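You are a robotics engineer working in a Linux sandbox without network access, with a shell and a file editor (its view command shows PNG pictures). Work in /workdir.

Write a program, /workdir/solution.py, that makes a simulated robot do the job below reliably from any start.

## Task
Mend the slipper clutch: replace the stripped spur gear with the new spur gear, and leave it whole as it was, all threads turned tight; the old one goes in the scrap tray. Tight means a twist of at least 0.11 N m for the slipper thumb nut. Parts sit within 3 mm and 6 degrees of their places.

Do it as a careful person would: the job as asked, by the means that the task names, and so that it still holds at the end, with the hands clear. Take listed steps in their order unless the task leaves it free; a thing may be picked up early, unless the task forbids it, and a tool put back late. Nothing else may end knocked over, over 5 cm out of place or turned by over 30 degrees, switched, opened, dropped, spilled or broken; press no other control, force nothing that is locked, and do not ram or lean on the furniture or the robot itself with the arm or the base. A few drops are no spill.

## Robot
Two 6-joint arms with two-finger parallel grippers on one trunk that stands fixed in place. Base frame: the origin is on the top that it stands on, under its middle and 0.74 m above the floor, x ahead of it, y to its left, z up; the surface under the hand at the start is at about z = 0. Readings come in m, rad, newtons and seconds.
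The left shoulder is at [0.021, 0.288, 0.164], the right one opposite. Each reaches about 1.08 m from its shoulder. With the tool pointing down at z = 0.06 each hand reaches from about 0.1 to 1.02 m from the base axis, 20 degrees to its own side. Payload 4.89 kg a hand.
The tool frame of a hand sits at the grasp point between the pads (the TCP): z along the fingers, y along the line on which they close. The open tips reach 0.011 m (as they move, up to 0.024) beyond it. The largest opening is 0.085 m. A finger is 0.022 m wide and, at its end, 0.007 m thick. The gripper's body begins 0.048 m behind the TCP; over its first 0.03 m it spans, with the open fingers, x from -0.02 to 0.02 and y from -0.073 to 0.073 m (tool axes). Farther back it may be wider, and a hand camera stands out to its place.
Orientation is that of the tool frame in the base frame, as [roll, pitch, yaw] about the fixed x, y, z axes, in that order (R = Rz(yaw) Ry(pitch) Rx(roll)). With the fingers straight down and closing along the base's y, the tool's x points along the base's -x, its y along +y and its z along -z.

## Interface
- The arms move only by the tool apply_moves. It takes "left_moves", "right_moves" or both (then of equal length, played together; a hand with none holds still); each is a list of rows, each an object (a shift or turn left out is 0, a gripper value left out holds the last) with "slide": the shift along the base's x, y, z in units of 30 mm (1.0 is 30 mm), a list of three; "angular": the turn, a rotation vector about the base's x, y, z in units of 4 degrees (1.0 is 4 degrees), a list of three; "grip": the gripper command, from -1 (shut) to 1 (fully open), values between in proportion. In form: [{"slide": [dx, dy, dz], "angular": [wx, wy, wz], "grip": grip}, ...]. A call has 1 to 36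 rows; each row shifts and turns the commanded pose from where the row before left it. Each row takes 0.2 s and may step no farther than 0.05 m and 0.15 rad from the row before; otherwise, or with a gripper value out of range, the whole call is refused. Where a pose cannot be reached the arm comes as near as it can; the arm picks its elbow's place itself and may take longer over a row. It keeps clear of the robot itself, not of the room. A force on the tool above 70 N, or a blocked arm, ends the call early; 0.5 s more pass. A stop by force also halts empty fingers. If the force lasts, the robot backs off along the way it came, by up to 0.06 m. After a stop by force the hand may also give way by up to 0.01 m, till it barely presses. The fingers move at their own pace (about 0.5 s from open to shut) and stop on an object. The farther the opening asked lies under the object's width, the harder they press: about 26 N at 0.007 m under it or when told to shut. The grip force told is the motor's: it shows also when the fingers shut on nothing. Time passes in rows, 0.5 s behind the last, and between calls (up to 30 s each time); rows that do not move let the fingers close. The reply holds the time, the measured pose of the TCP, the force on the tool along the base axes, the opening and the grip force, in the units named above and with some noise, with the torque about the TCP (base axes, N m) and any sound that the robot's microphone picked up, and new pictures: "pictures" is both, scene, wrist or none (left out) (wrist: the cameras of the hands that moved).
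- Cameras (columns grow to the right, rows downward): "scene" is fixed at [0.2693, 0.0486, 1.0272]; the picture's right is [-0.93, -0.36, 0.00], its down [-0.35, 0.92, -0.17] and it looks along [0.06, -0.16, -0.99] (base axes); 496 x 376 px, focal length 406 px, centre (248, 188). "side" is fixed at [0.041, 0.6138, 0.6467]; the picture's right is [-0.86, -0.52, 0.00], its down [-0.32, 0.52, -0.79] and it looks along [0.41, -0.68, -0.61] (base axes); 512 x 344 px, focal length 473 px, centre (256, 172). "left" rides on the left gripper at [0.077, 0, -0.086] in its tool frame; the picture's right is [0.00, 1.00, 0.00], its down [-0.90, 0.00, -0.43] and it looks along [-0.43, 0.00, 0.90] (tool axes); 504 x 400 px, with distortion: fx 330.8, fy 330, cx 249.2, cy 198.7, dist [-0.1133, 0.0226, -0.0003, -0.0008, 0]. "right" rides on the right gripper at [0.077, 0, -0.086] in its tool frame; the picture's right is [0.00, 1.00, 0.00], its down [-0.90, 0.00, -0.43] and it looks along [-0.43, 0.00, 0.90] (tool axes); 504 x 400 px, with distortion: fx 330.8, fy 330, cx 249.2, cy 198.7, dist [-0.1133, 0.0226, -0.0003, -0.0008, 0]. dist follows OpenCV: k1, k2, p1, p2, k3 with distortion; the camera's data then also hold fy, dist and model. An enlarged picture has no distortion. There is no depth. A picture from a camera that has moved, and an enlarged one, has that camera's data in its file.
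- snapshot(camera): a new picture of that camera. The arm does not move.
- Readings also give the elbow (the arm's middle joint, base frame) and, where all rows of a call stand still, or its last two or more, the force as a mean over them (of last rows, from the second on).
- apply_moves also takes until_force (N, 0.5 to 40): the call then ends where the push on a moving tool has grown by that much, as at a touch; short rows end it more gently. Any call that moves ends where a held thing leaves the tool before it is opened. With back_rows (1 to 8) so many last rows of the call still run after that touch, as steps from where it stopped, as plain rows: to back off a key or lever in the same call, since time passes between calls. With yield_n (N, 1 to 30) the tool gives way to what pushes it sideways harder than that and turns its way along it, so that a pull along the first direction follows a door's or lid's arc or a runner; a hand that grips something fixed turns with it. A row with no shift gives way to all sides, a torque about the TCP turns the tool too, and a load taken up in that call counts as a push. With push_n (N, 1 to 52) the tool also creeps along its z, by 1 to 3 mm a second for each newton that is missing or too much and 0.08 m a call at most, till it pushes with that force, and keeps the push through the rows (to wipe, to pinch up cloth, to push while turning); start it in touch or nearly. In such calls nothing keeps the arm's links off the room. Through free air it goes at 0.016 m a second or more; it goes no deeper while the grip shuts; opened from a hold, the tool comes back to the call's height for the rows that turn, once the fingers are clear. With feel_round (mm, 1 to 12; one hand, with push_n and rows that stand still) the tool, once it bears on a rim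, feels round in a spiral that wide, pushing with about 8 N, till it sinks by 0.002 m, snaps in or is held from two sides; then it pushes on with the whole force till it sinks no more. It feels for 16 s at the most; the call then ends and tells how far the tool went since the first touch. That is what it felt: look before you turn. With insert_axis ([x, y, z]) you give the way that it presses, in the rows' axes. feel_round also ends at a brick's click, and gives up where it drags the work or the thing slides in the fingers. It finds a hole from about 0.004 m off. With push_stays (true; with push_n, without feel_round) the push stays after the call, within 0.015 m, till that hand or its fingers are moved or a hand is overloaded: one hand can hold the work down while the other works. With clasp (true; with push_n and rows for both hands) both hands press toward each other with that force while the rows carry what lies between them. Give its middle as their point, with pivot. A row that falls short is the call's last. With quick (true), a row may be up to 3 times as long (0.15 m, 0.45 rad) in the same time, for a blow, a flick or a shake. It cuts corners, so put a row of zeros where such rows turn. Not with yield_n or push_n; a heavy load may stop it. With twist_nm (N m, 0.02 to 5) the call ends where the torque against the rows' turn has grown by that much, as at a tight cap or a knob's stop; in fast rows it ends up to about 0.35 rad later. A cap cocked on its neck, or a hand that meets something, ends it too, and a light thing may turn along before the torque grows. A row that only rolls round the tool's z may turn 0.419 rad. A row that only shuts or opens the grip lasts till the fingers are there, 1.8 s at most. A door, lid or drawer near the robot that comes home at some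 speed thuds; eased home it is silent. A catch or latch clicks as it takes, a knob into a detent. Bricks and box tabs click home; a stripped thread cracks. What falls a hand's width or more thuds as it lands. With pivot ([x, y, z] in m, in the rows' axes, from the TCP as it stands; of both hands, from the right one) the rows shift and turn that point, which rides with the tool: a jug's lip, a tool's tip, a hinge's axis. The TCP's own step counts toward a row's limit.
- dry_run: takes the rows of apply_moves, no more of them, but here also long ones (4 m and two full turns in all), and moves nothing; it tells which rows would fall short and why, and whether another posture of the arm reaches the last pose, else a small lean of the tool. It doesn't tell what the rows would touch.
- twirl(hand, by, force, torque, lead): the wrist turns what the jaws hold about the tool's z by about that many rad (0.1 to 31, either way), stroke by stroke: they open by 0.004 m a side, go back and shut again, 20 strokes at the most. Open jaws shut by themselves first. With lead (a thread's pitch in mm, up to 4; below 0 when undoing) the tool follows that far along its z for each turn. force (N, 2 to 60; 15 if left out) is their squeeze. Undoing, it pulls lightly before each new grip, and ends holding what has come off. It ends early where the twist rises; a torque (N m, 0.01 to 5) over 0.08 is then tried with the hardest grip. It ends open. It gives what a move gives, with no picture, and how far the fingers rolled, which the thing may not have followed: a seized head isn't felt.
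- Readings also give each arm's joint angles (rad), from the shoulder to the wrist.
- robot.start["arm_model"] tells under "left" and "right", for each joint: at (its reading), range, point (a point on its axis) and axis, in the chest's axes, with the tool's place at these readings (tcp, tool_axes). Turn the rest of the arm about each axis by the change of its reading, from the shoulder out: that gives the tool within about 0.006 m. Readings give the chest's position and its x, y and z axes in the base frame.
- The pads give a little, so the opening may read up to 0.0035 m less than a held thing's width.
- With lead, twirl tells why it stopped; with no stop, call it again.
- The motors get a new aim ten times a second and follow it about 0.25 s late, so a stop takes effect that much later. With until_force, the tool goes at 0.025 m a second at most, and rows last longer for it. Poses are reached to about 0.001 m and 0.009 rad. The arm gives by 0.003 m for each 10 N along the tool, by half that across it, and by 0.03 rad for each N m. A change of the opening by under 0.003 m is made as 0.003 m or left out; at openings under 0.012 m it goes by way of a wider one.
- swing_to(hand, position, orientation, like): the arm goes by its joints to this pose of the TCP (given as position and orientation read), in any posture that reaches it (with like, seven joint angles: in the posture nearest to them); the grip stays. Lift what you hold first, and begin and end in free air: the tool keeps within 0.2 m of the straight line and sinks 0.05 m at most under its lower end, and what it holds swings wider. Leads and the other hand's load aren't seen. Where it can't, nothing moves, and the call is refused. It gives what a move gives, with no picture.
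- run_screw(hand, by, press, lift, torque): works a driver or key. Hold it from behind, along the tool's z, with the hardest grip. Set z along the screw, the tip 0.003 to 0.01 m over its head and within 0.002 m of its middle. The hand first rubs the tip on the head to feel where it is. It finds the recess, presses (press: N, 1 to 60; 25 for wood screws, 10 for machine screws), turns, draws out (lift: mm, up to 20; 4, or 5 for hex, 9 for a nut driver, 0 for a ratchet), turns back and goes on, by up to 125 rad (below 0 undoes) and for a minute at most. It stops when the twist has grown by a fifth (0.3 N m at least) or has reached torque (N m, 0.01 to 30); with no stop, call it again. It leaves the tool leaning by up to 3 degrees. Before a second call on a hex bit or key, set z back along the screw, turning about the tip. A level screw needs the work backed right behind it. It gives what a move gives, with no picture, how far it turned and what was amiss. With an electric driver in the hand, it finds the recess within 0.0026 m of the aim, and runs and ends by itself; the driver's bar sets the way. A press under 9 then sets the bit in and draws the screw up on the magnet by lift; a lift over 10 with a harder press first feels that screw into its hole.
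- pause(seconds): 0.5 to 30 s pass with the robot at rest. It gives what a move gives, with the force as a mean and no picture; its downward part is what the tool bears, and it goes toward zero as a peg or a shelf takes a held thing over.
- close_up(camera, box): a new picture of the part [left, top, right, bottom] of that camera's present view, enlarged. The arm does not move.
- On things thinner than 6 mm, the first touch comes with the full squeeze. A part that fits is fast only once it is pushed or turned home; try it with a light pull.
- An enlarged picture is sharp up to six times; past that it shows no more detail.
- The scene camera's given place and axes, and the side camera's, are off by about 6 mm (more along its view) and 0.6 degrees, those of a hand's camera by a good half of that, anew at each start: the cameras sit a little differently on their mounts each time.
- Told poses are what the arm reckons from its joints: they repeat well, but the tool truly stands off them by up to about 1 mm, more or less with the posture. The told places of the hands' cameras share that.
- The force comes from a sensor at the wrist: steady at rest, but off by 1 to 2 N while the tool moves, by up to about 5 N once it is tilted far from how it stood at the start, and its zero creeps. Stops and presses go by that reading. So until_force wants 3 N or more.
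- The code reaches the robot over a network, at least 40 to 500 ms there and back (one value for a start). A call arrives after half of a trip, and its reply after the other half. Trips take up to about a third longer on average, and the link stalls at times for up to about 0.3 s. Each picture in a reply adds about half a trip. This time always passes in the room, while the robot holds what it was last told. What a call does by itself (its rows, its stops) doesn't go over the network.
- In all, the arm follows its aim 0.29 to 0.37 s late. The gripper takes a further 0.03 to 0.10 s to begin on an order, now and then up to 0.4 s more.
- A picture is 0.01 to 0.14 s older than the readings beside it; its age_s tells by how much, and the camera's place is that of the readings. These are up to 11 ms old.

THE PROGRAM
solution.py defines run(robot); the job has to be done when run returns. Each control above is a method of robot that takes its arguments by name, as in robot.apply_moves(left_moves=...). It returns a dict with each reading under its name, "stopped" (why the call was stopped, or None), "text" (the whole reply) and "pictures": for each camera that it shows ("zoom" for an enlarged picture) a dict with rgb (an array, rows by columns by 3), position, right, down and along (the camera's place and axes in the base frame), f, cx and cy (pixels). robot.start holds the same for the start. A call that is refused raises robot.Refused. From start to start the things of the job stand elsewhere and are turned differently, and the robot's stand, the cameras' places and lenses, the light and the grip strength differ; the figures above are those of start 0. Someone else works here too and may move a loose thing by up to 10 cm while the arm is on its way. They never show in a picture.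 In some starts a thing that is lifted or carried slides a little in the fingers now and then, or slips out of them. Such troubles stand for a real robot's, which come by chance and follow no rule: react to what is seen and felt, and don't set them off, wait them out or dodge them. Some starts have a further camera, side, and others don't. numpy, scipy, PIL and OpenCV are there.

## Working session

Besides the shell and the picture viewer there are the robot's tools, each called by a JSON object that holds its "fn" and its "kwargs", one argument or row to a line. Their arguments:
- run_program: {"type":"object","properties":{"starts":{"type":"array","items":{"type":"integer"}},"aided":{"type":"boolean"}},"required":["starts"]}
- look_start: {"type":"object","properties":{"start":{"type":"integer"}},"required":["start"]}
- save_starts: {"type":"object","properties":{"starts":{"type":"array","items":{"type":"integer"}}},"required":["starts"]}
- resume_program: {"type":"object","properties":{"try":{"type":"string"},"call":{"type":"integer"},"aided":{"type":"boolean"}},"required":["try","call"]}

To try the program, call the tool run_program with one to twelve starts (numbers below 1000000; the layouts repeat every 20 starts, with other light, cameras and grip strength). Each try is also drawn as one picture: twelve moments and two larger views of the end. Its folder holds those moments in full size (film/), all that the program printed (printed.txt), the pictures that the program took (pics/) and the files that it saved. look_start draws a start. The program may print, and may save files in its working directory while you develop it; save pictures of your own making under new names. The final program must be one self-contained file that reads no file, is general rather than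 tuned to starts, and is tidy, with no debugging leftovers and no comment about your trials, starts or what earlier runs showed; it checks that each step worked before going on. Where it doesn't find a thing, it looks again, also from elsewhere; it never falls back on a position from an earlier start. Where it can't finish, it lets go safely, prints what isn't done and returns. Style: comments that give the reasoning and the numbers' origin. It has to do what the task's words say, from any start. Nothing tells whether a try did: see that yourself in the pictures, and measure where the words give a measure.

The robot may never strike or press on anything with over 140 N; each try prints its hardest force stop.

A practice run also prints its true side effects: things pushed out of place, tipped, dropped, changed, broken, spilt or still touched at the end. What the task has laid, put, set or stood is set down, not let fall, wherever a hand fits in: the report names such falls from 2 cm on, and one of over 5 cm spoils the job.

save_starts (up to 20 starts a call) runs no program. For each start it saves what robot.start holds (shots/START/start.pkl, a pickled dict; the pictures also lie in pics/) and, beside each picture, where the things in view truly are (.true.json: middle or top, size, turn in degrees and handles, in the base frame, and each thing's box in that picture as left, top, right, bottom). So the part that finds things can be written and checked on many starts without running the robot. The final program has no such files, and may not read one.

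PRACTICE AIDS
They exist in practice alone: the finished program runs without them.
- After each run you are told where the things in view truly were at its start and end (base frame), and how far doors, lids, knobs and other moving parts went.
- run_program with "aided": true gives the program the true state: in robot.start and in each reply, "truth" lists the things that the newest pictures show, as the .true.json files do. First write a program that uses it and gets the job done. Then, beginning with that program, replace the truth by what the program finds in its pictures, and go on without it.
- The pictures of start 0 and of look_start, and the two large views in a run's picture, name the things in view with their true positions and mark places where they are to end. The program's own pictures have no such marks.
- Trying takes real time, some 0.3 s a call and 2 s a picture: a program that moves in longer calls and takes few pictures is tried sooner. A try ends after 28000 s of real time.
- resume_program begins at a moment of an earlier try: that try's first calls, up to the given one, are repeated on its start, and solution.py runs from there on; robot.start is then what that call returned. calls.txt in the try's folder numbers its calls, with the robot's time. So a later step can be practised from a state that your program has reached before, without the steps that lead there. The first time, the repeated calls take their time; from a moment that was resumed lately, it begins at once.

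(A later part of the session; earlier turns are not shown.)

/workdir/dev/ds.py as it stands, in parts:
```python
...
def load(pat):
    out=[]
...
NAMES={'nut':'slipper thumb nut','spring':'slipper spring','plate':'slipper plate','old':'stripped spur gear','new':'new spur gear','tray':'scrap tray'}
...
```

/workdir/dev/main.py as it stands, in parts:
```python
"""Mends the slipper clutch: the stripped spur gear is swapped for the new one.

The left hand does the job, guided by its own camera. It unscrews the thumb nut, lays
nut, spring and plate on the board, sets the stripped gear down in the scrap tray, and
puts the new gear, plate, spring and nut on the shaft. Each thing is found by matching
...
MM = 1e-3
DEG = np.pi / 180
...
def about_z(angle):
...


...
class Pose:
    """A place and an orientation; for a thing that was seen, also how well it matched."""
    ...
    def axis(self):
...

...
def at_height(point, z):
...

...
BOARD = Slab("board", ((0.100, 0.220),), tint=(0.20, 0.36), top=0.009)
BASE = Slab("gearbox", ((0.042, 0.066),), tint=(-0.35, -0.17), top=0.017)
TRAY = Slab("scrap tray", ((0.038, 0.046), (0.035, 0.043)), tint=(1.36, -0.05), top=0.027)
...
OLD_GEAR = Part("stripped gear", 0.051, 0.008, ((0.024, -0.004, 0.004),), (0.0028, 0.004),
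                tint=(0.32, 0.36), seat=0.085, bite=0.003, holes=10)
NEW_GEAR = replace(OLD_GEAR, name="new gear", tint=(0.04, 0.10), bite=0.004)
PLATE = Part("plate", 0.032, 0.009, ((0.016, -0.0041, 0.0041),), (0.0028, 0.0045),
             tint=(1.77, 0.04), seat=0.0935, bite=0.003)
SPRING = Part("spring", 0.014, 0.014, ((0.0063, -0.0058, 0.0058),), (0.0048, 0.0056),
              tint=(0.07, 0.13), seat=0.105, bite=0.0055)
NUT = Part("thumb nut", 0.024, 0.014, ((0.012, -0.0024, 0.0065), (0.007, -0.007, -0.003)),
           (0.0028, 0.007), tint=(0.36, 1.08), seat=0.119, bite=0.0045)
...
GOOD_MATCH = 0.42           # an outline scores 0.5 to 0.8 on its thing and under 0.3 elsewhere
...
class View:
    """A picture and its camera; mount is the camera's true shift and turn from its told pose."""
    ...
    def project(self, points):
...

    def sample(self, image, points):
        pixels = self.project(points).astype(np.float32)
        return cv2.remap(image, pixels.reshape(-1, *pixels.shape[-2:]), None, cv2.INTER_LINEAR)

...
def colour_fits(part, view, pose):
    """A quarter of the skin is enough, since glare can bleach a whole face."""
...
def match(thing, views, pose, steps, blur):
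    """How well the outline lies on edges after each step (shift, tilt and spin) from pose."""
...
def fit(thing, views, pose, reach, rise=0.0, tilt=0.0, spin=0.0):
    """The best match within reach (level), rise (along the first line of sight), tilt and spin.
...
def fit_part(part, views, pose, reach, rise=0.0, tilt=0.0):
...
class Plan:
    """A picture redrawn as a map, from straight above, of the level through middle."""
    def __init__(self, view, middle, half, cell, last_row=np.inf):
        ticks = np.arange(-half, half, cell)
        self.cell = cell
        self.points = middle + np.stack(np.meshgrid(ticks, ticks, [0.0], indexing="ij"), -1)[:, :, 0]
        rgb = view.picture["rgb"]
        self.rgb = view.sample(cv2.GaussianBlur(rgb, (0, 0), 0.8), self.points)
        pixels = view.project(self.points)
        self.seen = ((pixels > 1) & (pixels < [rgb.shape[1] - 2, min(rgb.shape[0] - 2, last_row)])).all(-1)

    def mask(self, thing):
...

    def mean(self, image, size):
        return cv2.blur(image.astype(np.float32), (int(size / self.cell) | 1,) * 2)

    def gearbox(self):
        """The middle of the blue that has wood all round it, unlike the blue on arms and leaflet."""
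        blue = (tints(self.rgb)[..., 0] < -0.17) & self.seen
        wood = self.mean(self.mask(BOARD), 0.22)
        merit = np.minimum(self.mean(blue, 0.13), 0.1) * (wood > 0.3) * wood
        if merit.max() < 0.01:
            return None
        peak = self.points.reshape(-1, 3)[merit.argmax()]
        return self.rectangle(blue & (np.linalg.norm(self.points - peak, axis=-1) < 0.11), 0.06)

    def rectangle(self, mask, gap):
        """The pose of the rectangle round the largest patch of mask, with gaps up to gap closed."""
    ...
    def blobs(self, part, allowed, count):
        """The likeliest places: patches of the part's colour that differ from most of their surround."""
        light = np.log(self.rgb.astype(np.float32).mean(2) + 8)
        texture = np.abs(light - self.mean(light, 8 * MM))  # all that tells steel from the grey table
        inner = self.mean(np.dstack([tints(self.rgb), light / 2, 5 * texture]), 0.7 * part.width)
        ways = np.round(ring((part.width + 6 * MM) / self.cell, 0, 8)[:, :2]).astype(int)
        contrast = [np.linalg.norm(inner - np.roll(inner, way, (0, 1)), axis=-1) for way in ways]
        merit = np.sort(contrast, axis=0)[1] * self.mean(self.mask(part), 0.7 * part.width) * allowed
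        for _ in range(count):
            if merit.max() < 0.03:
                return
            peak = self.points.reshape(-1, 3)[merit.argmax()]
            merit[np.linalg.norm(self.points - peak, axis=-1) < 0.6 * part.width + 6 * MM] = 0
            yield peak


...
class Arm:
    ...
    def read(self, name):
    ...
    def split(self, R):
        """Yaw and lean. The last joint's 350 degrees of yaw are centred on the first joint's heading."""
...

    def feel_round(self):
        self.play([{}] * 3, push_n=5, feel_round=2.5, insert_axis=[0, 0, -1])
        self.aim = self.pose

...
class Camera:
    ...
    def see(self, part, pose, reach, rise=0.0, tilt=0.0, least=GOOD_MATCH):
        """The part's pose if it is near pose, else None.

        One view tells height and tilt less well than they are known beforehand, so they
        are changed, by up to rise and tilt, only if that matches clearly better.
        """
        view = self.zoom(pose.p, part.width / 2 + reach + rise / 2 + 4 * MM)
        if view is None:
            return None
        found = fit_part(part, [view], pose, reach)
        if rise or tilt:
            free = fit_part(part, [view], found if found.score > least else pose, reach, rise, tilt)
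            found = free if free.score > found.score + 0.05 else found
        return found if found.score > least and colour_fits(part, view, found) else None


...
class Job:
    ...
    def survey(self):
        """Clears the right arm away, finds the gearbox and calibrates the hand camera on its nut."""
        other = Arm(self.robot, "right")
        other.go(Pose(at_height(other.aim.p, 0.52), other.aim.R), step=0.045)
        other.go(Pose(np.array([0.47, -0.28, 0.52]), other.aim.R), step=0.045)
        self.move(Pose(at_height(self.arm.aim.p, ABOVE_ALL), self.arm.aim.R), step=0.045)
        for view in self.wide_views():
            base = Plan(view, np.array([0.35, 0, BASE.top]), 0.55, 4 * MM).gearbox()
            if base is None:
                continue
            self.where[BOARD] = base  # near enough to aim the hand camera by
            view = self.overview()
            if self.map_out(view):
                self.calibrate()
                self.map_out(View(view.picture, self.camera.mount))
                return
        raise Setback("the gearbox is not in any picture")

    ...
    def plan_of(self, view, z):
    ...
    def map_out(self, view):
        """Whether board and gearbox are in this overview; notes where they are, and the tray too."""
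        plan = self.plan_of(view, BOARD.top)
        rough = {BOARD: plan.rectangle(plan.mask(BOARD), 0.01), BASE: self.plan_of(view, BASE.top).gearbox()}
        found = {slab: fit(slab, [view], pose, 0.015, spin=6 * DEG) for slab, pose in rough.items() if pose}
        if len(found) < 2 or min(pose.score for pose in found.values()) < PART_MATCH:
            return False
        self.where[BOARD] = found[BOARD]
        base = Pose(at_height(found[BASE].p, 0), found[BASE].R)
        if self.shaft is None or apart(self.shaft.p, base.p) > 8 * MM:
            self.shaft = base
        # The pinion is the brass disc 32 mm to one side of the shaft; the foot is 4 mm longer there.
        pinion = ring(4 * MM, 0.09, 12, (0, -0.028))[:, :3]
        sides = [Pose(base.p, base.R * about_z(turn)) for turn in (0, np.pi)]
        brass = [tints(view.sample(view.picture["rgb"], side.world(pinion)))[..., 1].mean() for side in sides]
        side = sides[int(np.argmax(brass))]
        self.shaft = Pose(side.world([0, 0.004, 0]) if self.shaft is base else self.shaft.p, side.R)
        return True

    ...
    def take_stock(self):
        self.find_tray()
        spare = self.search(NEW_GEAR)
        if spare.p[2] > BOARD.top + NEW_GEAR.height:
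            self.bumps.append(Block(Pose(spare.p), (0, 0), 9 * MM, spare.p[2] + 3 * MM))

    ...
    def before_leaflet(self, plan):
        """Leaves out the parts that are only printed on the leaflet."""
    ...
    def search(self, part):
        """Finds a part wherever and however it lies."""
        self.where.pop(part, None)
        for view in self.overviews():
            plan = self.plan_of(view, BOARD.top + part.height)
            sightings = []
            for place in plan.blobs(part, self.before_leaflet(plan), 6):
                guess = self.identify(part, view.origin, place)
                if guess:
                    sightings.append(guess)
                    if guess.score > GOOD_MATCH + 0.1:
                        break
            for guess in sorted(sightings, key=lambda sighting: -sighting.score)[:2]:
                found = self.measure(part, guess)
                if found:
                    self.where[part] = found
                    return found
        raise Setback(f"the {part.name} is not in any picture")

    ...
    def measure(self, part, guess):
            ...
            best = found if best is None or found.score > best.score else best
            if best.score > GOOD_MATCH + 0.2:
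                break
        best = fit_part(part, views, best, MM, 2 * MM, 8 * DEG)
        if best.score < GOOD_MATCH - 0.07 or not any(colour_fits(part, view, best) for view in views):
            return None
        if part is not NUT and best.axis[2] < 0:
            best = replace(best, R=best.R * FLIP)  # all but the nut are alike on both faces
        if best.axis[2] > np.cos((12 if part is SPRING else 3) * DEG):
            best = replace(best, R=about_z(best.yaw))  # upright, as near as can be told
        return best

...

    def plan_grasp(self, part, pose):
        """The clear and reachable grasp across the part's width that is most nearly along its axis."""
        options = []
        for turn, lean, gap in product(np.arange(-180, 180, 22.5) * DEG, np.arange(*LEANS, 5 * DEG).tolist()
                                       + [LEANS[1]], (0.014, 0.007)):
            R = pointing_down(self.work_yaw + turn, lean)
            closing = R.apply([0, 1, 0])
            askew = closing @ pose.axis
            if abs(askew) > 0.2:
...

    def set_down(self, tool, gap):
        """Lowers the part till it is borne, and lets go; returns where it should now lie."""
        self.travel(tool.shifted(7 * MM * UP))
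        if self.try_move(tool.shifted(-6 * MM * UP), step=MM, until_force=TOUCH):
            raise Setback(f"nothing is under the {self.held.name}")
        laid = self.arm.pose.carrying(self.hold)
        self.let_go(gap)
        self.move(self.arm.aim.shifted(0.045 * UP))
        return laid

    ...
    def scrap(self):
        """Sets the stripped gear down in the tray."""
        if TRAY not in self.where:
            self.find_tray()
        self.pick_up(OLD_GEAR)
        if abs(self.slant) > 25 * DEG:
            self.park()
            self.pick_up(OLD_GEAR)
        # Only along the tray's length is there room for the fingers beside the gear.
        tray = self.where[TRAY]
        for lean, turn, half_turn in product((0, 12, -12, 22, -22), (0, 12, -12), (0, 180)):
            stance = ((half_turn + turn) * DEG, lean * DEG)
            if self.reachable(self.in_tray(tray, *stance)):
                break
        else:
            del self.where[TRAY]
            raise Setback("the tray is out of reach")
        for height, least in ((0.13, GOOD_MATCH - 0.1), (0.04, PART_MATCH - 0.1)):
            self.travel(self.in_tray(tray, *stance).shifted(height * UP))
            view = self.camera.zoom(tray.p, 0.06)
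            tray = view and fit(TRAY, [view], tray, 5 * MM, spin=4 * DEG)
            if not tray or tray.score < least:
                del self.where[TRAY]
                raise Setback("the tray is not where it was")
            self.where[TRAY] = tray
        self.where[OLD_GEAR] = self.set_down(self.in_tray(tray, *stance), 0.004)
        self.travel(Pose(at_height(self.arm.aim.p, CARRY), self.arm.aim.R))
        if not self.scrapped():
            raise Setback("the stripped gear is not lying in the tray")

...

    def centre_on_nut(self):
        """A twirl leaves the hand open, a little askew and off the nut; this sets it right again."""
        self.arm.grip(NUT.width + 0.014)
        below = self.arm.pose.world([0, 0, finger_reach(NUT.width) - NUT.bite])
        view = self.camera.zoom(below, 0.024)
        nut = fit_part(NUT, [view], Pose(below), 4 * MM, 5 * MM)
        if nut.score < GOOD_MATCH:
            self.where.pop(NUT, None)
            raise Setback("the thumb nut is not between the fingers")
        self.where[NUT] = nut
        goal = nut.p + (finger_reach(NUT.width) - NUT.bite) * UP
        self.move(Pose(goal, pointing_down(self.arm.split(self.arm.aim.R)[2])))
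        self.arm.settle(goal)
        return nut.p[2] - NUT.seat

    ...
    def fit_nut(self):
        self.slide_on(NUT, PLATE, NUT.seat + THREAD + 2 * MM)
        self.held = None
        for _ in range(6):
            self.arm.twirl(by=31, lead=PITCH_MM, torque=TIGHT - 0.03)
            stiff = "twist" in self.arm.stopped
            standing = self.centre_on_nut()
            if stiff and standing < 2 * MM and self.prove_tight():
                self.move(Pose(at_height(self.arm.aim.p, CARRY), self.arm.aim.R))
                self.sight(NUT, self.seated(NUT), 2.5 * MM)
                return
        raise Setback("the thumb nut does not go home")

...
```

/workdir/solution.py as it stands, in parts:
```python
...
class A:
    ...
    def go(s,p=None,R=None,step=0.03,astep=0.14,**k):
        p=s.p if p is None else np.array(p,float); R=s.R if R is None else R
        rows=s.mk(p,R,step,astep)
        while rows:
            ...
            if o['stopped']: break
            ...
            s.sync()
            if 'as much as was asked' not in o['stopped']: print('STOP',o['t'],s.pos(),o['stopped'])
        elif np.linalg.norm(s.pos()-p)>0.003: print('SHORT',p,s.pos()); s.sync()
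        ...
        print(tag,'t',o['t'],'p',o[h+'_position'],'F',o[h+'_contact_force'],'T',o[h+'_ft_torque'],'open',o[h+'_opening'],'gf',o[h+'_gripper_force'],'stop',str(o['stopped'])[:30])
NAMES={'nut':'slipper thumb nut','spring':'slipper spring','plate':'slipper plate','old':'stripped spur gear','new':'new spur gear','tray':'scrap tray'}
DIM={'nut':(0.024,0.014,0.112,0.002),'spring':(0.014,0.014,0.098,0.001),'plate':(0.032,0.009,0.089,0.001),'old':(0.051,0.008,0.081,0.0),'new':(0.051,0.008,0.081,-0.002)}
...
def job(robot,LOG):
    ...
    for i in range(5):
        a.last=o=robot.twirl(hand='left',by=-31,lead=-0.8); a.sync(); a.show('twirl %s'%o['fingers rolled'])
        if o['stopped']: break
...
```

```bash
cd /workdir && python3 - <<'E'
s=open('/workdir/dev/main.py').read()
s=s.replace('''            base = Plan(view, np.array([0.35, 0, BASE.top]), 0.55, 4 * MM).gearbox()
            if base is None:
                continue
            self.where[BOARD] = base  # near enough to aim the hand camera by
''','''            plan = Plan(view, np.array([0.35, 0, BASE.top]), 0.55, 4 * MM)
            base = plan.gearbox()
            if base is None:
                continue
            wood = plan.rectangle(plan.mask(BOARD) & plan.near(base.p, 0.26), 0.02)
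            self.where[BOARD] = Pose(at_height(base.p, BOARD.top), wood.R)  # near enough to aim by
''')
s=s.replace('''    def mean(self, image, size):''','''    def near(self, point, radius):
        return np.linalg.norm(self.points - point, axis=-1) < radius

    def mean(self, image, size):''')
s=s.replace("blue & (np.linalg.norm(self.points - peak, axis=-1) < 0.11), 0.06)","blue & self.near(peak, 0.11), 0.06)")
s=s.replace("merit[np.linalg.norm(self.points - peak, axis=-1) < 0.6 * part.width + 6 * MM] = 0","merit[self.near(peak, 0.6 * part.width + 6 * MM)] = 0")
a=s.index('        rough = {BOARD: plan.rectangle'); b=s.index('        if self.shaft is None or apart')
s=s[:a]+'''        board, base = plan.rectangle(plan.mask(BOARD), 0.01), self.plan_of(view, BASE.top).gearbox()
        if board is None or base is None:
            return False
        board = fit(BOARD, [view], board, 0.015, spin=6 * DEG)
        # The housing can hide so much of the foot's blue that its length is taken for its breadth.
        base = max((fit(BASE, [view], Pose(base.p, base.R * about_z(turn)), 0.025, spin=6 * DEG)
                    for turn in (0, np.pi / 2)), key=lambda found: found.score)
        if min(board.score, base.score) < GOOD_MATCH:
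            return False
        self.where[BOARD] = board
        base = Pose(at_height(base.p, 0), base.R)
'''+s[b:]
open('/workdir/dev/main.py','w').write(s)
E
cat > dev/t1.py <<'E'
import sys,time,glob,pickle; sys.path.insert(0,'dev')
from ds import *
from main import *
import main
np.set_printoptions(precision=1,suppress=True,linewidth=200)
TR=pickle.load(open('dev/S.pkl','rb')); out=[]
for s in range(20):
    st=pickle.load(open(f'shots/{s}/start.pkl','rb'))
    for cam in('scene','side'):
        if cam in st['pictures']:
            plan=Plan(View(st['pictures'][cam]),np.array([0.35,0,BASE.top]),0.55,4*MM); b=plan.gearbox()
            w=plan.rectangle(plan.mask(BOARD) & plan.near(b.p, 0.26), 0.02)
            out.append('%d/%d'%(np.linalg.norm(b.p[:2]-TR[s])/MM,round(w.yaw/DEG)))
print(out)
C=pickle.load(open('dev/cal.pkl','rb'))
for run in C:
    e=load(run)[0]; S=np.array(e['truth'][NAMES['new']]['centre'])*[1,1,0]-[0,0.135,0]
    j=Job.__new__(Job); j.where={}; j.shaft=None; v=View(e['full']); ok0=j.map_out(v); v=View(e['full'],C[run]); j.shaft=None
    ok=j.map_out(v); base=fit(BASE,[v],Pose(S+[0,-0.004,0.017]),0.008)
    plan=j.plan_of(v,BOARD.top+0.008); bl=list(plan.blobs(NEW_GEAR,j.before_leaflet(plan),6))
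    plan=j.plan_of(v,TRAY.top-0.005); r=plan.rectangle(plan.mask(TRAY) & j.before_leaflet(plan), 6 * MM)
    print(run[5:],ok0,ok,(j.shaft.p-S)[:2]/MM,round(j.shaft.yaw/DEG,1),'%.2f'%base.score,'new',(bl[0]-S)[:2]/MM,len(bl),'tray',(r.p-S)[:2]/MM,round(r.yaw/DEG))
E
python3 dev/t1.py
cat > dev/t2.py <<'E'
import sys,time,glob,pickle; sys.path.insert(0,'dev')
from ds import *
from main import *
from collections import defaultdict
np.set_printoptions(precision=2,suppress=True,linewidth=200)
C=pickle.load(open('dev/cal.pkl','rb'))
PT={'nut':NUT,'spring':SPRING,'plate':PLATE,'old':OLD_GEAR,'new':NEW_GEAR}
ZB={'nut':0.016,'spring':0.016,'plate':0.0135,'new':0.02,'old':0.016}
G=defaultdict(list); F=defaultdict(list)
for run in list(C)[4:][int(sys.argv[1])::2]:
    for i,e in enumerate(load(run)):
        n=e['n']
        if e['zoom'] is None or not n or e['tag'] not in('hover','at','above','done','put','held','end'): continue
        part=PT[n]; v=View(e['zoom'],C[run]); p=np.array(e['truth'][NAMES[n]]['centre']); low=p[2]<0.05
        if e['tag'] in('hover','at','put','done','end'): p[2]=ZB[n] if low else part.seat
        a=fit_part(part,[v],Pose(p+[0.002,-0.002,0]),0.007); b=fit_part(part,[v],a,0.004,0.005,15*DEG)
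        G[n,e['tag'],low].append([a.score,colour_fits(part,v,a),*((a.p-p)[:2]/MM),b.score-a.score,(b.p-p)[2]/MM,np.arccos(b.axis[2])/DEG])
        if e['tag'] in('hover','done'):
            for m,o in PT.items():
                if m!=n and (low or o.seat>part.seat):
                    q=p.copy(); q[2]=ZB[m] if low else o.seat
                    f=fit_part(o,[v],Pose(q),0.007); F[m,'on',n,low].append([f.score,colour_fits(o,v,f)*f.score])
pickle.dump((dict(G),dict(F)),open('/tmp/t2_%s.pkl'%sys.argv[1],'wb'))
E
(python3 dev/t2.py 0 & python3 dev/t2.py 1; wait); python3 - <<'E'
import pickle,numpy as np
np.set_printoptions(precision=2,suppress=True,linewidth=200)
A,B=[pickle.load(open('/tmp/t2_%d.pkl'%i,'rb')) for i in(0,1)]
for k in sorted(A[0]):
    a=np.array(A[0][k]+B[0].get(k,[]),float); print('%-26s'%str(k[:2]+(int(k[2]),)),'score',np.percentile(a[:,0],[0,50]),'col %.2f'%a[:,1].mean(),'xy',np.abs(a[:,2:4]).max(0),'gain',np.percentile(a[:,4],[50,100]),'dz %.1f %.1f'%(np.median(a[:,5]),a[:,5].std()),'tilt',np.percentile(a[:,6],[50,100]))
print([(k[0],k[2],int(k[3]),*np.array(A[1][k]+B[1].get(k,[])).max(0).round(2).tolist()) for k in sorted(A[1])])
E
```

```text
['28/0', '28/0', '20/0', '4/0', '14/0', '8/0', '7/0', '30/0', '11/0', '8/-7', '14/0', '16/0', '5/0', '27/0', '24/0', '43/1', '25/0', '36/0', '28/0', '26/0', '16/0', '34/0', '11/0', '32/0', '0/0', '5/-4', '18/0', '28/0', '38/0', '4/0', '9/0', '8/0', '22/0', '96/0', '28/0', '38/8', '16/0', '18/0', '8/0', '31/1']
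009_start18 True True [-0.5  0.1] 0.2 0.98 new [-140.3  271.9] 6 tray [   2.2 -159.3] 0
009_start3 True True [ 0.3 -0.7] 0.0 0.99 new [-144.8  283.2] 6 tray [   1.4 -160. ] 0
009_start4 True True [-1.2 -0.3] 0.0 0.98 new [121.6 358.7] 6 tray [   0.1 -158.8] 0
009_start5 True True [-1.6 -0.9] -0.1 0.98 new [-141.1 -274. ] 6 tray [  -0.1 -160. ] 0
011_start0 True True [-1.9 -1.2] 0.0 0.97 new [-144.2  282.8] 6 tray [  -0.2 -161.2] 0
011_start1 True True [-0.8 -0.4] -0.1 0.97 new [-140.6 -274.8] 6 tray [   0.4 -158.5] 0
011_start10 True True [-1.7 -1. ] 0.4 1.00 new [-148.9  283.9] 6 tray [   1.1 -160.1] 0
011_start11 True True [-0.3 -0.7] -0.0 0.96 new [-146.7  284. ] 6 tray [   1.8 -159.2] 0
011_start12 True True [-0.4 -0.4] -0.1 0.95 new [-141.9 -282.7] 6 tray [   0.6 -159. ] 0
011_start13 True True [-0.4 -1. ] -0.3 0.96 new [-140.4  288.2] 6 tray [   0.6 -159.5] 0
011_start14 True True [-1.7 -0.7] -0.0 0.98 new [-143.1  293. ] 6 tray [  -0.6 -159.3] 0
011_start16 True True [-0.8 -1.5] 0.3 0.96 new [-148.1  286.1] 6 tray [   1.9 -161.6] 0
011_start17 True True [-0.7 -0.9] 0.2 0.97 new [-148.7  286.4] 6 tray [   1.3 -159.8] 0
011_start2 True True [-0.9 -1.2] 0.3 0.95 new [-144.3  274.4] 6 tray [   1.2 -159.9] 0
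011_start7 True True [-0.3 -0.9] 0.0 0.97 new [-146.4  279.6] 6 tray [   0.6 -159.2] 0
011_start9 True True [-0.5 -0.2] 0.1 0.97 new [-142.4 -275.1] 6 tray [   1.6 -158.8] 0
('new', 'above', 0)        score [0.64 0.7 ] col 1.00 xy [0.72 0.73] gain [0.02 0.04] dz -0.0 0.4 tilt [0.38 0.99]
('new', 'at', 1)           score [0.7  0.74] col 1.00 xy [0.83 0.52] gain [0.   0.02] dz -0.0 0.3 tilt [0.23 0.43]
('new', 'done', 0)         score [0.09 0.64] col 1.00 xy [7.51 2.39] gain [0.   0.05] dz 0.0 1.3 tilt [ 0.19 13.2 ]
('new', 'held', 1)         score [0.66 0.72] col 1.00 xy [0.9  0.63] gain [0.01 0.03] dz -0.1 0.3 tilt [0.3  0.85]
('new', 'hover', 1)        score [0.72 0.76] col 1.00 xy [0.9  0.47] gain [0.   0.02] dz 0.1 0.4 tilt [0.16 0.3 ]
('nut', 'above', 0)        score [0.59 0.63] col 1.00 xy [0.64 0.77] gain [0.01 0.06] dz -0.5 0.4 tilt [0.77 1.3 ]
('nut', 'at', 0)           score [0.65 0.71] col 1.00 xy [0.54 0.66] gain [0.02 0.04] dz 0.5 0.2 tilt [0.74 1.15]
('nut', 'at', 1)           score [0.71 0.76] col 1.00 xy [0.86 0.88] gain [0.01 0.04] dz -0.0 0.3 tilt [0.47 0.84]
('nut', 'end', 0)          score [0.35 0.42] col 1.00 xy [0.93 3.22] gain [0.31 0.34] dz 5.0 0.0 tilt [1.2  1.75]
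('nut', 'held', 0)         score [0.57 0.62] col 0.92 xy [0.96 0.63] gain [0.03 0.09] dz -0.7 0.4 tilt [0.43 1.09]
('nut', 'held', 1)         score [0.64 0.69] col 1.00 xy [0.81 0.88] gain [0.02 0.06] dz -0.4 0.4 tilt [0.49 1.52]
('nut', 'hover', 1)        score [0.68 0.73] col 1.00 xy [0.86 0.8 ] gain [0.01 0.04] dz 0.2 0.3 tilt [0.5  0.97]
('nut', 'put', 1)          score [0.67 0.73] col 1.00 xy [1.09 0.71] gain [0.01 0.03] dz 0.1 0.3 tilt [0.56 0.89]
('old', 'at', 0)           score [0.54 0.6 ] col 1.00 xy [0.82 0.72] gain [0.01 0.02] dz -0.1 0.3 tilt [0.22 0.46]
('old', 'held', 0)         score [0.47 0.55] col 1.00 xy [0.73 0.65] gain [0.04 0.1 ] dz 0.0 0.3 tilt [1.14 1.82]
('old', 'put', 1)          score [0.77 0.79] col 1.00 xy [0.97 0.79] gain [0.   0.02] dz 0.2 0.3 tilt [0.15 0.32]
('plate', 'above', 0)      score [0.56 0.63] col 1.00 xy [1.25 0.92] gain [0.07 0.11] dz -1.2 0.3 tilt [0.45 0.85]
('plate', 'at', 0)         score [0.65 0.67] col 1.00 xy [0.96 0.86] gain [0.01 0.06] dz -0.5 0.3 tilt [0.22 0.41]
('plate', 'at', 1)         score [0.69 0.75] col 1.00 xy [0.85 0.89] gain [0.04 0.11] dz -0.7 0.3 tilt [0.22 0.34]
('plate', 'done', 0)       score [0.63 0.7 ] col 1.00 xy [0.76 0.67] gain [0.05 0.09] dz -1.1 0.4 tilt [0.29 0.52]
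('plate', 'held', 0)       score [0.53 0.61] col 1.00 xy [1.27 1.26] gain [0.08 0.16] dz -1.3 0.3 tilt [0.53 0.81]
('plate', 'held', 1)       score [0.59 0.67] col 1.00 xy [0.89 1.12] gain [0.12 0.22] dz -1.3 0.3 tilt [0.39 0.79]
('plate', 'hover', 1)      score [0.72 0.76] col 1.00 xy [0.85 0.88] gain [0.05 0.09] dz -0.8 0.3 tilt [0.22 0.64]
('plate', 'put', 1)        score [0.73 0.77] col 1.00 xy [1.   0.98] gain [0.03 0.1 ] dz -0.8 0.4 tilt [0.31 0.74]
('spring', 'above', 0)     score [0.6  0.65] col 1.00 xy [0.93 0.95] gain [0.03 0.06] dz -2.2 1.1 tilt [11.31 12.02]
('spring', 'at', 0)        score [0.71 0.74] col 1.00 xy [1.11 0.81] gain [0.   0.02] dz 0.8 0.6 tilt [0.59 1.18]
('spring', 'at', 1)        score [0.67 0.72] col 1.00 xy [0.89 1.18] gain [0.06 0.12] dz -4.0 0.5 tilt [1.67 2.35]
('spring', 'done', 0)      score [0.63 0.72] col 1.00 xy [0.61 0.76] gain [0.04 0.06] dz 2.4 0.5 tilt [2.25 2.93]
('spring', 'held', 0)      score [0.61 0.65] col 1.00 xy [0.89 0.74] gain [0.   0.01] dz -0.1 0.5 tilt [0.5  5.07]
('spring', 'held', 1)      score [0.63 0.67] col 1.00 xy [1.05 1.4 ] gain [0.02 0.07] dz -3.5 1.3 tilt [10.95 11.84]
('spring', 'hover', 1)     score [0.72 0.77] col 1.00 xy [1.09 0.91] gain [0.09 0.12] dz -4.5 0.5 tilt [ 2.03 13.35]
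('spring', 'put', 1)       score [0.71 0.77] col 1.00 xy [0.98 0.95] gain [0.09 0.11] dz -4.5 0.4 tilt [2.18 2.69]
[('new', 'nut', 1, 0.15, 0.0), ('new', 'plate', 1, 0.17, 0.0), ('new', 'spring', 1, 0.12, 0.12), ('nut', 'new', 0, 0.1, 0.0), ('nut', 'new', 1, 0.17, 0.0), ('nut', 'plate', 0, 0.1, 0.0), ('nut', 'plate', 1, 0.2, 0.0), ('nut', 'spring', 0, 0.21, 0.0), ('nut', 'spring', 1, 0.26, 0.0), ('old', 'new', 1, 0.47, 0.0), ('old', 'nut', 1, 0.15, 0.15), ('old', 'plate', 1, 0.17, 0.17), ('old', 'spring', 1, 0.11, 0.11), ('plate', 'new', 0, 0.11, 0.0), ('plate', 'new', 1, 0.19, 0.0), ('plate', 'nut', 1, 0.26, 0.0), ('plate', 'spring', 1, 0.16, 0.0), ('spring', 'new', 0, 0.15, 0.15), ('spring', 'new', 1, 0.06, 0.06), ('spring', 'nut', 1, 0.17, 0.0), ('spring', 'plate', 0, 0.22, 0.2), ('spring', 'plate', 1, 0.15, 0.0)]
```

```bash
cd /workdir && cat > dev/dims.py <<'E'
import sys,time,glob,pickle; sys.path.insert(0,'dev')
from ds import *
from main import *
from scipy.optimize import minimize
np.set_printoptions(precision=2,suppress=True,linewidth=200)
C=pickle.load(open('dev/cal.pkl','rb'))
n=sys.argv[1]; part={'nut':NUT,'spring':SPRING,'plate':PLATE}[n]; D=[]
for run in list(C)[4:]:
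    for e in load(run):
        if e['zoom'] is not None and e['n']==n and e['tag'] in('high','hover','at','put'): e['m']=C[run]; e['full']=None; D.append(e)
D=D[::len(D)//20|1]
V=[View(e['zoom'],e['m']) for e in D]; P=[]
for e in D:
    p=np.array(e['truth'][NAMES[n]]['centre']); p[2]=0.009+part.height/2 if p[2]<0.05 else part.seat; P.append(p)
def mk(x):
    x=x*MM; return replace(part,drums=((x[0],x[1],x[2]),)+part.drums[1:],bore=(x[3],x[4]))
x=np.array([*part.drums[0],*part.bore])/MM
g=np.linspace(-0.3,0.3,9)*MM; ST=np.array([[a,b,0,0,0,0] for a in g for b in g])
R=[Pose(p) for p in P]
for it in range(3):
    R=[fit_part(mk(x),[v],r,0.002) for v,r in zip(V,R)]
    f=lambda x:-np.mean([match(mk(x),[v],r,ST,0.15*MM).max() for v,r in zip(V,R)])
    o=minimize(f,x,method='Nelder-Mead',options=dict(initial_simplex=np.vstack([x,x-0.25*np.eye(len(x))]),maxfev=150)); x=o.x
    err=np.array([r.p-p for r,p in zip(R,P)])/MM
    Fz=np.array([fit_part(mk(x),[v],r,0.002,0.005).p[2]-r.p[2] for v,r in zip(V,R)])/MM
    print(n,x,'%.3f'%o.fun,err.mean(0),err.std(0),'free dz %.2f %.2f'%(Fz.mean(),Fz.std()),flush=True)
E
(python3 dev/dims.py plate & (python3 dev/dims.py spring); wait; python3 dev/dims.py nut)
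```

```text
plate [15.96 -4.18  3.99  2.83  4.66] -0.799 [-0.12  0.1   0.  ] [0.56 0.48 0.  ] free dz 0.01 0.38
spring [ 6.25 -5.08  5.89  4.51  5.04] -0.774 [-0.03  0.14  0.  ] [0.54 0.42 0.  ] free dz -0.59 2.49
plate [15.96 -4.18  3.99  2.83  4.66] -0.800 [-0.12  0.09  0.  ] [0.56 0.48 0.  ] free dz -0.01 0.38
spring [ 6.25 -5.32  6.04  4.58  4.9 ] -0.788 [0.01 0.18 0.  ] [0.54 0.51 0.  ] free dz -1.41 2.78
spring [ 6.24 -4.84  6.43  4.83  4.11] -0.785 [-0.    0.25  0.  ] [0.54 0.46 0.  ] free dz -1.35 2.68
plate [15.96 -4.18  3.99  2.83  4.65] -0.800 [-0.12  0.09  0.  ] [0.56 0.48 0.  ] free dz -0.00 0.38
nut [12.   -2.61  6.37  2.84  6.97] -0.743 [ 0.06 -0.04  0.  ] [0.39 0.41 0.  ] free dz 0.03 0.36
nut [12.   -2.61  6.37  2.84  6.97] -0.745 [ 0.06 -0.11  0.  ] [0.39 0.41 0.  ] free dz 0.03 0.36
nut [12.   -2.61  6.37  2.84  6.97] -0.745 [ 0.06 -0.1   0.  ] [0.39 0.41 0.  ] free dz 0.03 0.36
```

```bash
cd /workdir && python3 - <<'E'
s=open('/workdir/dev/main.py').read()
def rep(a,b):
    global s
    assert s.count(a)==1,(a,s.count(a)); s=s.replace(a,b)
rep("((0.016, -0.0041, 0.0041),), (0.0028, 0.0045)","((0.01596, -0.0042, 0.004),), (0.0028, 0.0046)")
rep("((0.0063, -0.0058, 0.0058),), (0.0048, 0.0056)","((0.00625, -0.0054, 0.0057),), (0.0045, 0.005)")
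rep("(0.012, -0.0024, 0.0065)","(0.012, -0.0026, 0.0064)")
rep("found = free if free.score > found.score + 0.05 else found","# A leaning drum mimics the spring's helix, so there it has to be far better.\n            found = free if free.score > found.score + (0.15 if part is SPRING else 0.03) else found")
rep("(12 if part is SPRING else 3)","(18 if part is SPRING else 3)")
rep('''    def sample(self, image, points):
        pixels = self.project(points).astype(np.float32)
        return cv2.remap(image, pixels.reshape(-1, *pixels.shape[-2:]), None, cv2.INTER_LINEAR)''','''    def sample(self, image, points, border=cv2.BORDER_CONSTANT):
        pixels = self.project(points).astype(np.float32)
        pixels = pixels.reshape(-1, *pixels.shape[-2:])
        return cv2.remap(image, pixels, None, cv2.INTER_LINEAR, borderMode=border)''')
rep("view.sample(cv2.GaussianBlur(rgb, (0, 0), 0.8), self.points)","view.sample(cv2.GaussianBlur(rgb, (0, 0), 0.8), self.points, cv2.BORDER_REPLICATE)")
open('/workdir/dev/main.py','w').write(s)
E
python3 dev/t1.py | cut -c1-130 | tail -16 | awk '{print $1,$(NF-8),$(NF-7),$(NF-6),$(NF-5),$(NF-4)}' | tr '\n' ';'
cat > dev/harness.py <<'E'


# ======================= development harness (not part of the final program)
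import sys, time, pickle, traceback, functools
np.set_printoptions(precision=1, suppress=True, linewidth=200)
TN = {NUT: 'slipper thumb nut', SPRING: 'slipper spring', PLATE: 'slipper plate', OLD_GEAR: 'stripped spur gear', NEW_GEAR: 'new spur gear', TRAY: 'scrap tray'}
OPT = dict(drop=0)
#OPTIONS
class Tap:
    def __init__(s, r):
        s.r = r; s.start = r.start; s.Refused = r.Refused; s.T = {}; s.t = 0; s.n = 0; s.pics = []; s.up(r.start)
    def up(s, o):
        s.t = o.get('t', s.t)
        for t in o.get('truth', []):
            if 'centre' in t: s.T[t['name']] = t
    def __getattr__(s, k):
        def f(**kw):
            o = getattr(s.r, k)(**kw); s.n += 1; s.up(o)
            if k == 'twirl' or 'feel_round' in kw or (o.get('stopped') and 'as much as was asked' not in o['stopped']) or 'heard' in o['text']:
                print('   %s #%d t=%.0f' % (k, s.n, s.t), o.get('fingers rolled', ''), o.get('left_position'), o.get('left_contact_force'), o.get('left_ft_torque'), str(o.get('stopped'))[:70], [l for l in o['text'].split('\n') if 'heard' in l] or '')
            return o
        return f
def fmt(x, J):
    if isinstance(x, Pose):
        S = J.shaft.p if J.shaft is not None else 0
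        return '%s tilt %.0f yaw %.0f sc %.2f' % ((x.p - S) / MM, np.arccos(np.clip(x.axis[2], -1, 1)) / DEG, x.yaw / DEG, x.score)
    if isinstance(x, (Part, Slab)): return x.name
    if isinstance(x, tuple): return ' '.join(fmt(y, J) for y in x)
    if isinstance(x, float): return '%.4f' % x
    if isinstance(x, np.ndarray): return str(x / MM)
    return str(x) if isinstance(x, (bool, np.bool_, str, type(None))) else ''
def trace(cls, name, J):
    f = getattr(cls, name)
    def g(self, *a, **k):
        r = f(self, *a, **k); j = J[0]; tr = ''
        if a and isinstance(a[0], Part) and isinstance(r, Pose) and TN.get(a[0]) in j.robot.T:
            t = j.robot.T[TN[a[0]]]; tr = ' | err %s tilt %s' % ((r.p - t['centre']) / MM, t['tilt'])
        print('  %s #%d t=%.0f %s -> %s%s' % (name, j.robot.n, j.robot.t, ' '.join(fmt(x, j) for x in a[:1]), fmt(r, j), tr)); sys.stdout.flush()
        return r
    setattr(cls, name, g)
def run(robot):
    real = sys.stdout; sys.stdout = open('out.txt', 'w'); t0 = time.process_time()
    tap = Tap(robot); job = Job(tap); J = [job]
    trace(Camera, 'see', J)
    for n in ('plan_grasp', 'identify', 'measure', 'find_tray', 'centre_on_nut', 'prove_tight', 'set_down', 'scrapped'): trace(Job, n, J)
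    trace(Arm, 'twist', J)
    if 'patch' in globals(): patch(job)
    try: job.run()
    except Exception: traceback.print_exc(file=sys.stdout)
    print('END t=%.0f calls=%d cpu=%.0f' % (tap.t, tap.n, time.process_time() - t0)); sys.stdout.flush(); sys.stdout = real
    print(''.join(l for l in open('out.txt') if not l.startswith(' '))[-1200:])
E
cat > dev/build.sh <<'E'
#!/bin/bash
# build.sh final | build.sh dev [patch files...]
cd /workdir
if [ "$1" = final ]; then cp dev/main.py solution.py; else shift; cat dev/main.py dev/harness.py "$@" > solution.py; fi
python3 -m py_compile solution.py && wc -l solution.py
E
chmod +x dev/build.sh; dev/build.sh dev
```

```text
009_start18 [ -5.3 130.9] 6 tray;009_start3 3.7 128.7] 6 tray [;009_start4 [ 1.6 129.2] 6 tray;009_start5 1.4 129.5] 6 tray [;011_start0 [ -6.2 128.3] 6 tray;011_start1 [ -5.6 130.2] 6 tray;011_start10 [ 2.6 129.4] 6 tray;011_start11 -4.2 128. ] 6 tray;011_start12 -5.4 126.8] 6 tray [;011_start13 [ -3.9 126.2] 6 tray;011_start14 -6.6 128. ] 6 tray;011_start16 [ -5.6 125.6] 6 tray;011_start17 [ -6.2 127.4] 6 tray;011_start2 [ -6.3 127.4] 6 tray;011_start7 [ -2.4 126.6] 6 tray;011_start9 [ 3.1 128.4] 6 tray;1290 solution.py
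```

{"fn": "run_program", "kwargs": {
  "starts": [2,5],
  "aided": true
}}

```text
start 2: the program ran to its end; ended at 1167 s after 595 calls; force stops 0; side effects: none; picture: runs/012_start2/film.png
truly, at the start (base frame, m): new spur gear middle [0.312, 0.217, 0.02], turned -90.0 degrees; slipper plate middle [0.312, 0.082, 0.093], turned -90.0 degrees; slipper thumb nut middle [0.312, 0.082, 0.119], turned -90.0 degrees; stripped spur gear middle [0.312, 0.082, 0.085], turned -90.0 degrees; scrap tray top [0.312, -0.078, 0.013], turned -90.0 degrees; leaflet middle [0.559, 0.176, 0.133], turned -85.0 degrees; scrap tray middle [0.312, -0.078, 0.018], turned -90.0 degrees; clamped gearbox middle [0.304, 0.078, 0.065], turned -90.0 degrees; repair board middle [0.312, 0.082, 0.012], turned -90.0 degrees
truly, at the end (base frame, m): new spur gear middle [0.311, 0.082, 0.085], turned -59.0 degrees; slipper plate middle [0.311, 0.083, 0.093], turned -95.0 degrees; slipper spring middle [0.312, 0.081, 0.105], turned -118.0 degrees; slipper thumb nut middle [0.311, 0.083, 0.119], turned -3.0 degrees; stripped spur gear middle [0.309, -0.079, 0.016], turned -1.0 degrees; scrap tray top [0.312, -0.078, 0.013], turned -90.0 degrees; clamped gearbox middle [0.303, 0.079, 0.065], turned -94.0 degrees; leaflet middle [0.559, 0.176, 0.133], turned -85.0 degrees; repair board middle [0.313, 0.082, 0.012], turned -90.0 degrees; scrap tray middle [0.312, -0.078, 0.018], turned -90.0 degrees
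taking off the plate: the place for the plate is not bare
fitting the new gear: the fingers cannot get at the new gear
The clutch is mended.
END t=1167 calls=595 cpu=48

start 5: the program ran to its end; ended at 6509 s after 2824 calls; force stops 0; side effects: none; picture: runs/012_start5/film.png
truly, at the start (base frame, m): new spur gear middle [0.162, 0.217, 0.02], turned -90.0 degrees; slipper plate middle [0.162, 0.082, 0.093], turned -90.0 degrees; slipper thumb nut middle [0.162, 0.082, 0.119], turned -90.0 degrees; stripped spur gear middle [0.162, 0.082, 0.085], turned -90.0 degrees; scrap tray top [0.162, -0.078, 0.013], turned -90.0 degrees; leaflet middle [0.451, 0.085, 0.133], turned -86.0 degrees; clamped gearbox middle [0.154, 0.078, 0.065], turned -90.0 degrees; scrap tray middle [0.162, -0.078, 0.018], turned -90.0 degrees; repair board middle [0.162, 0.082, 0.012], turned -90.0 degrees
truly, at the end (base frame, m): new spur gear middle [0.148, 0.096, 0.085], turned -133.0 degrees; slipper plate middle [0.148, 0.096, 0.093], turned -133.0 degrees; slipper spring middle [0.148, 0.096, 0.105], turned -133.0 degrees; slipper thumb nut middle [0.147, 0.096, 0.119], turned 56.0 degrees; stripped spur gear middle [0.156, -0.076, 0.016], turned 0.0 degrees; scrap tray top [0.16, -0.076, 0.013], turned -90.0 degrees; clamped gearbox middle [0.139, 0.099, 0.065], turned -133.0 degrees; repair board middle [0.159, 0.084, 0.012], turned -91.0 degrees; scrap tray middle [0.16, -0.076, 0.018], turned -90.0 degrees; leaflet middle [0.451, 0.085, 0.133], turned -86.0 degrees
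fitting and tightening the thumb nut: the thumb nut does not go home
fitting and tightening the thumb nut: the thumb nut does not go home
fitting and tightening the thumb nut: the thumb nut does not go home
fitting and tightening the thumb nut: the thumb nut does not go home
fitting and tightening the thumb nut: the thumb nut does not go home
fitting and tightening the thumb nut: the thumb nut does not go home
fitting and tightening the thumb nut: the thumb nut does not go home
Not done: fitting and tightening the thumb nut; checking the tray
END t=6509 calls=2824 cpu=40
```

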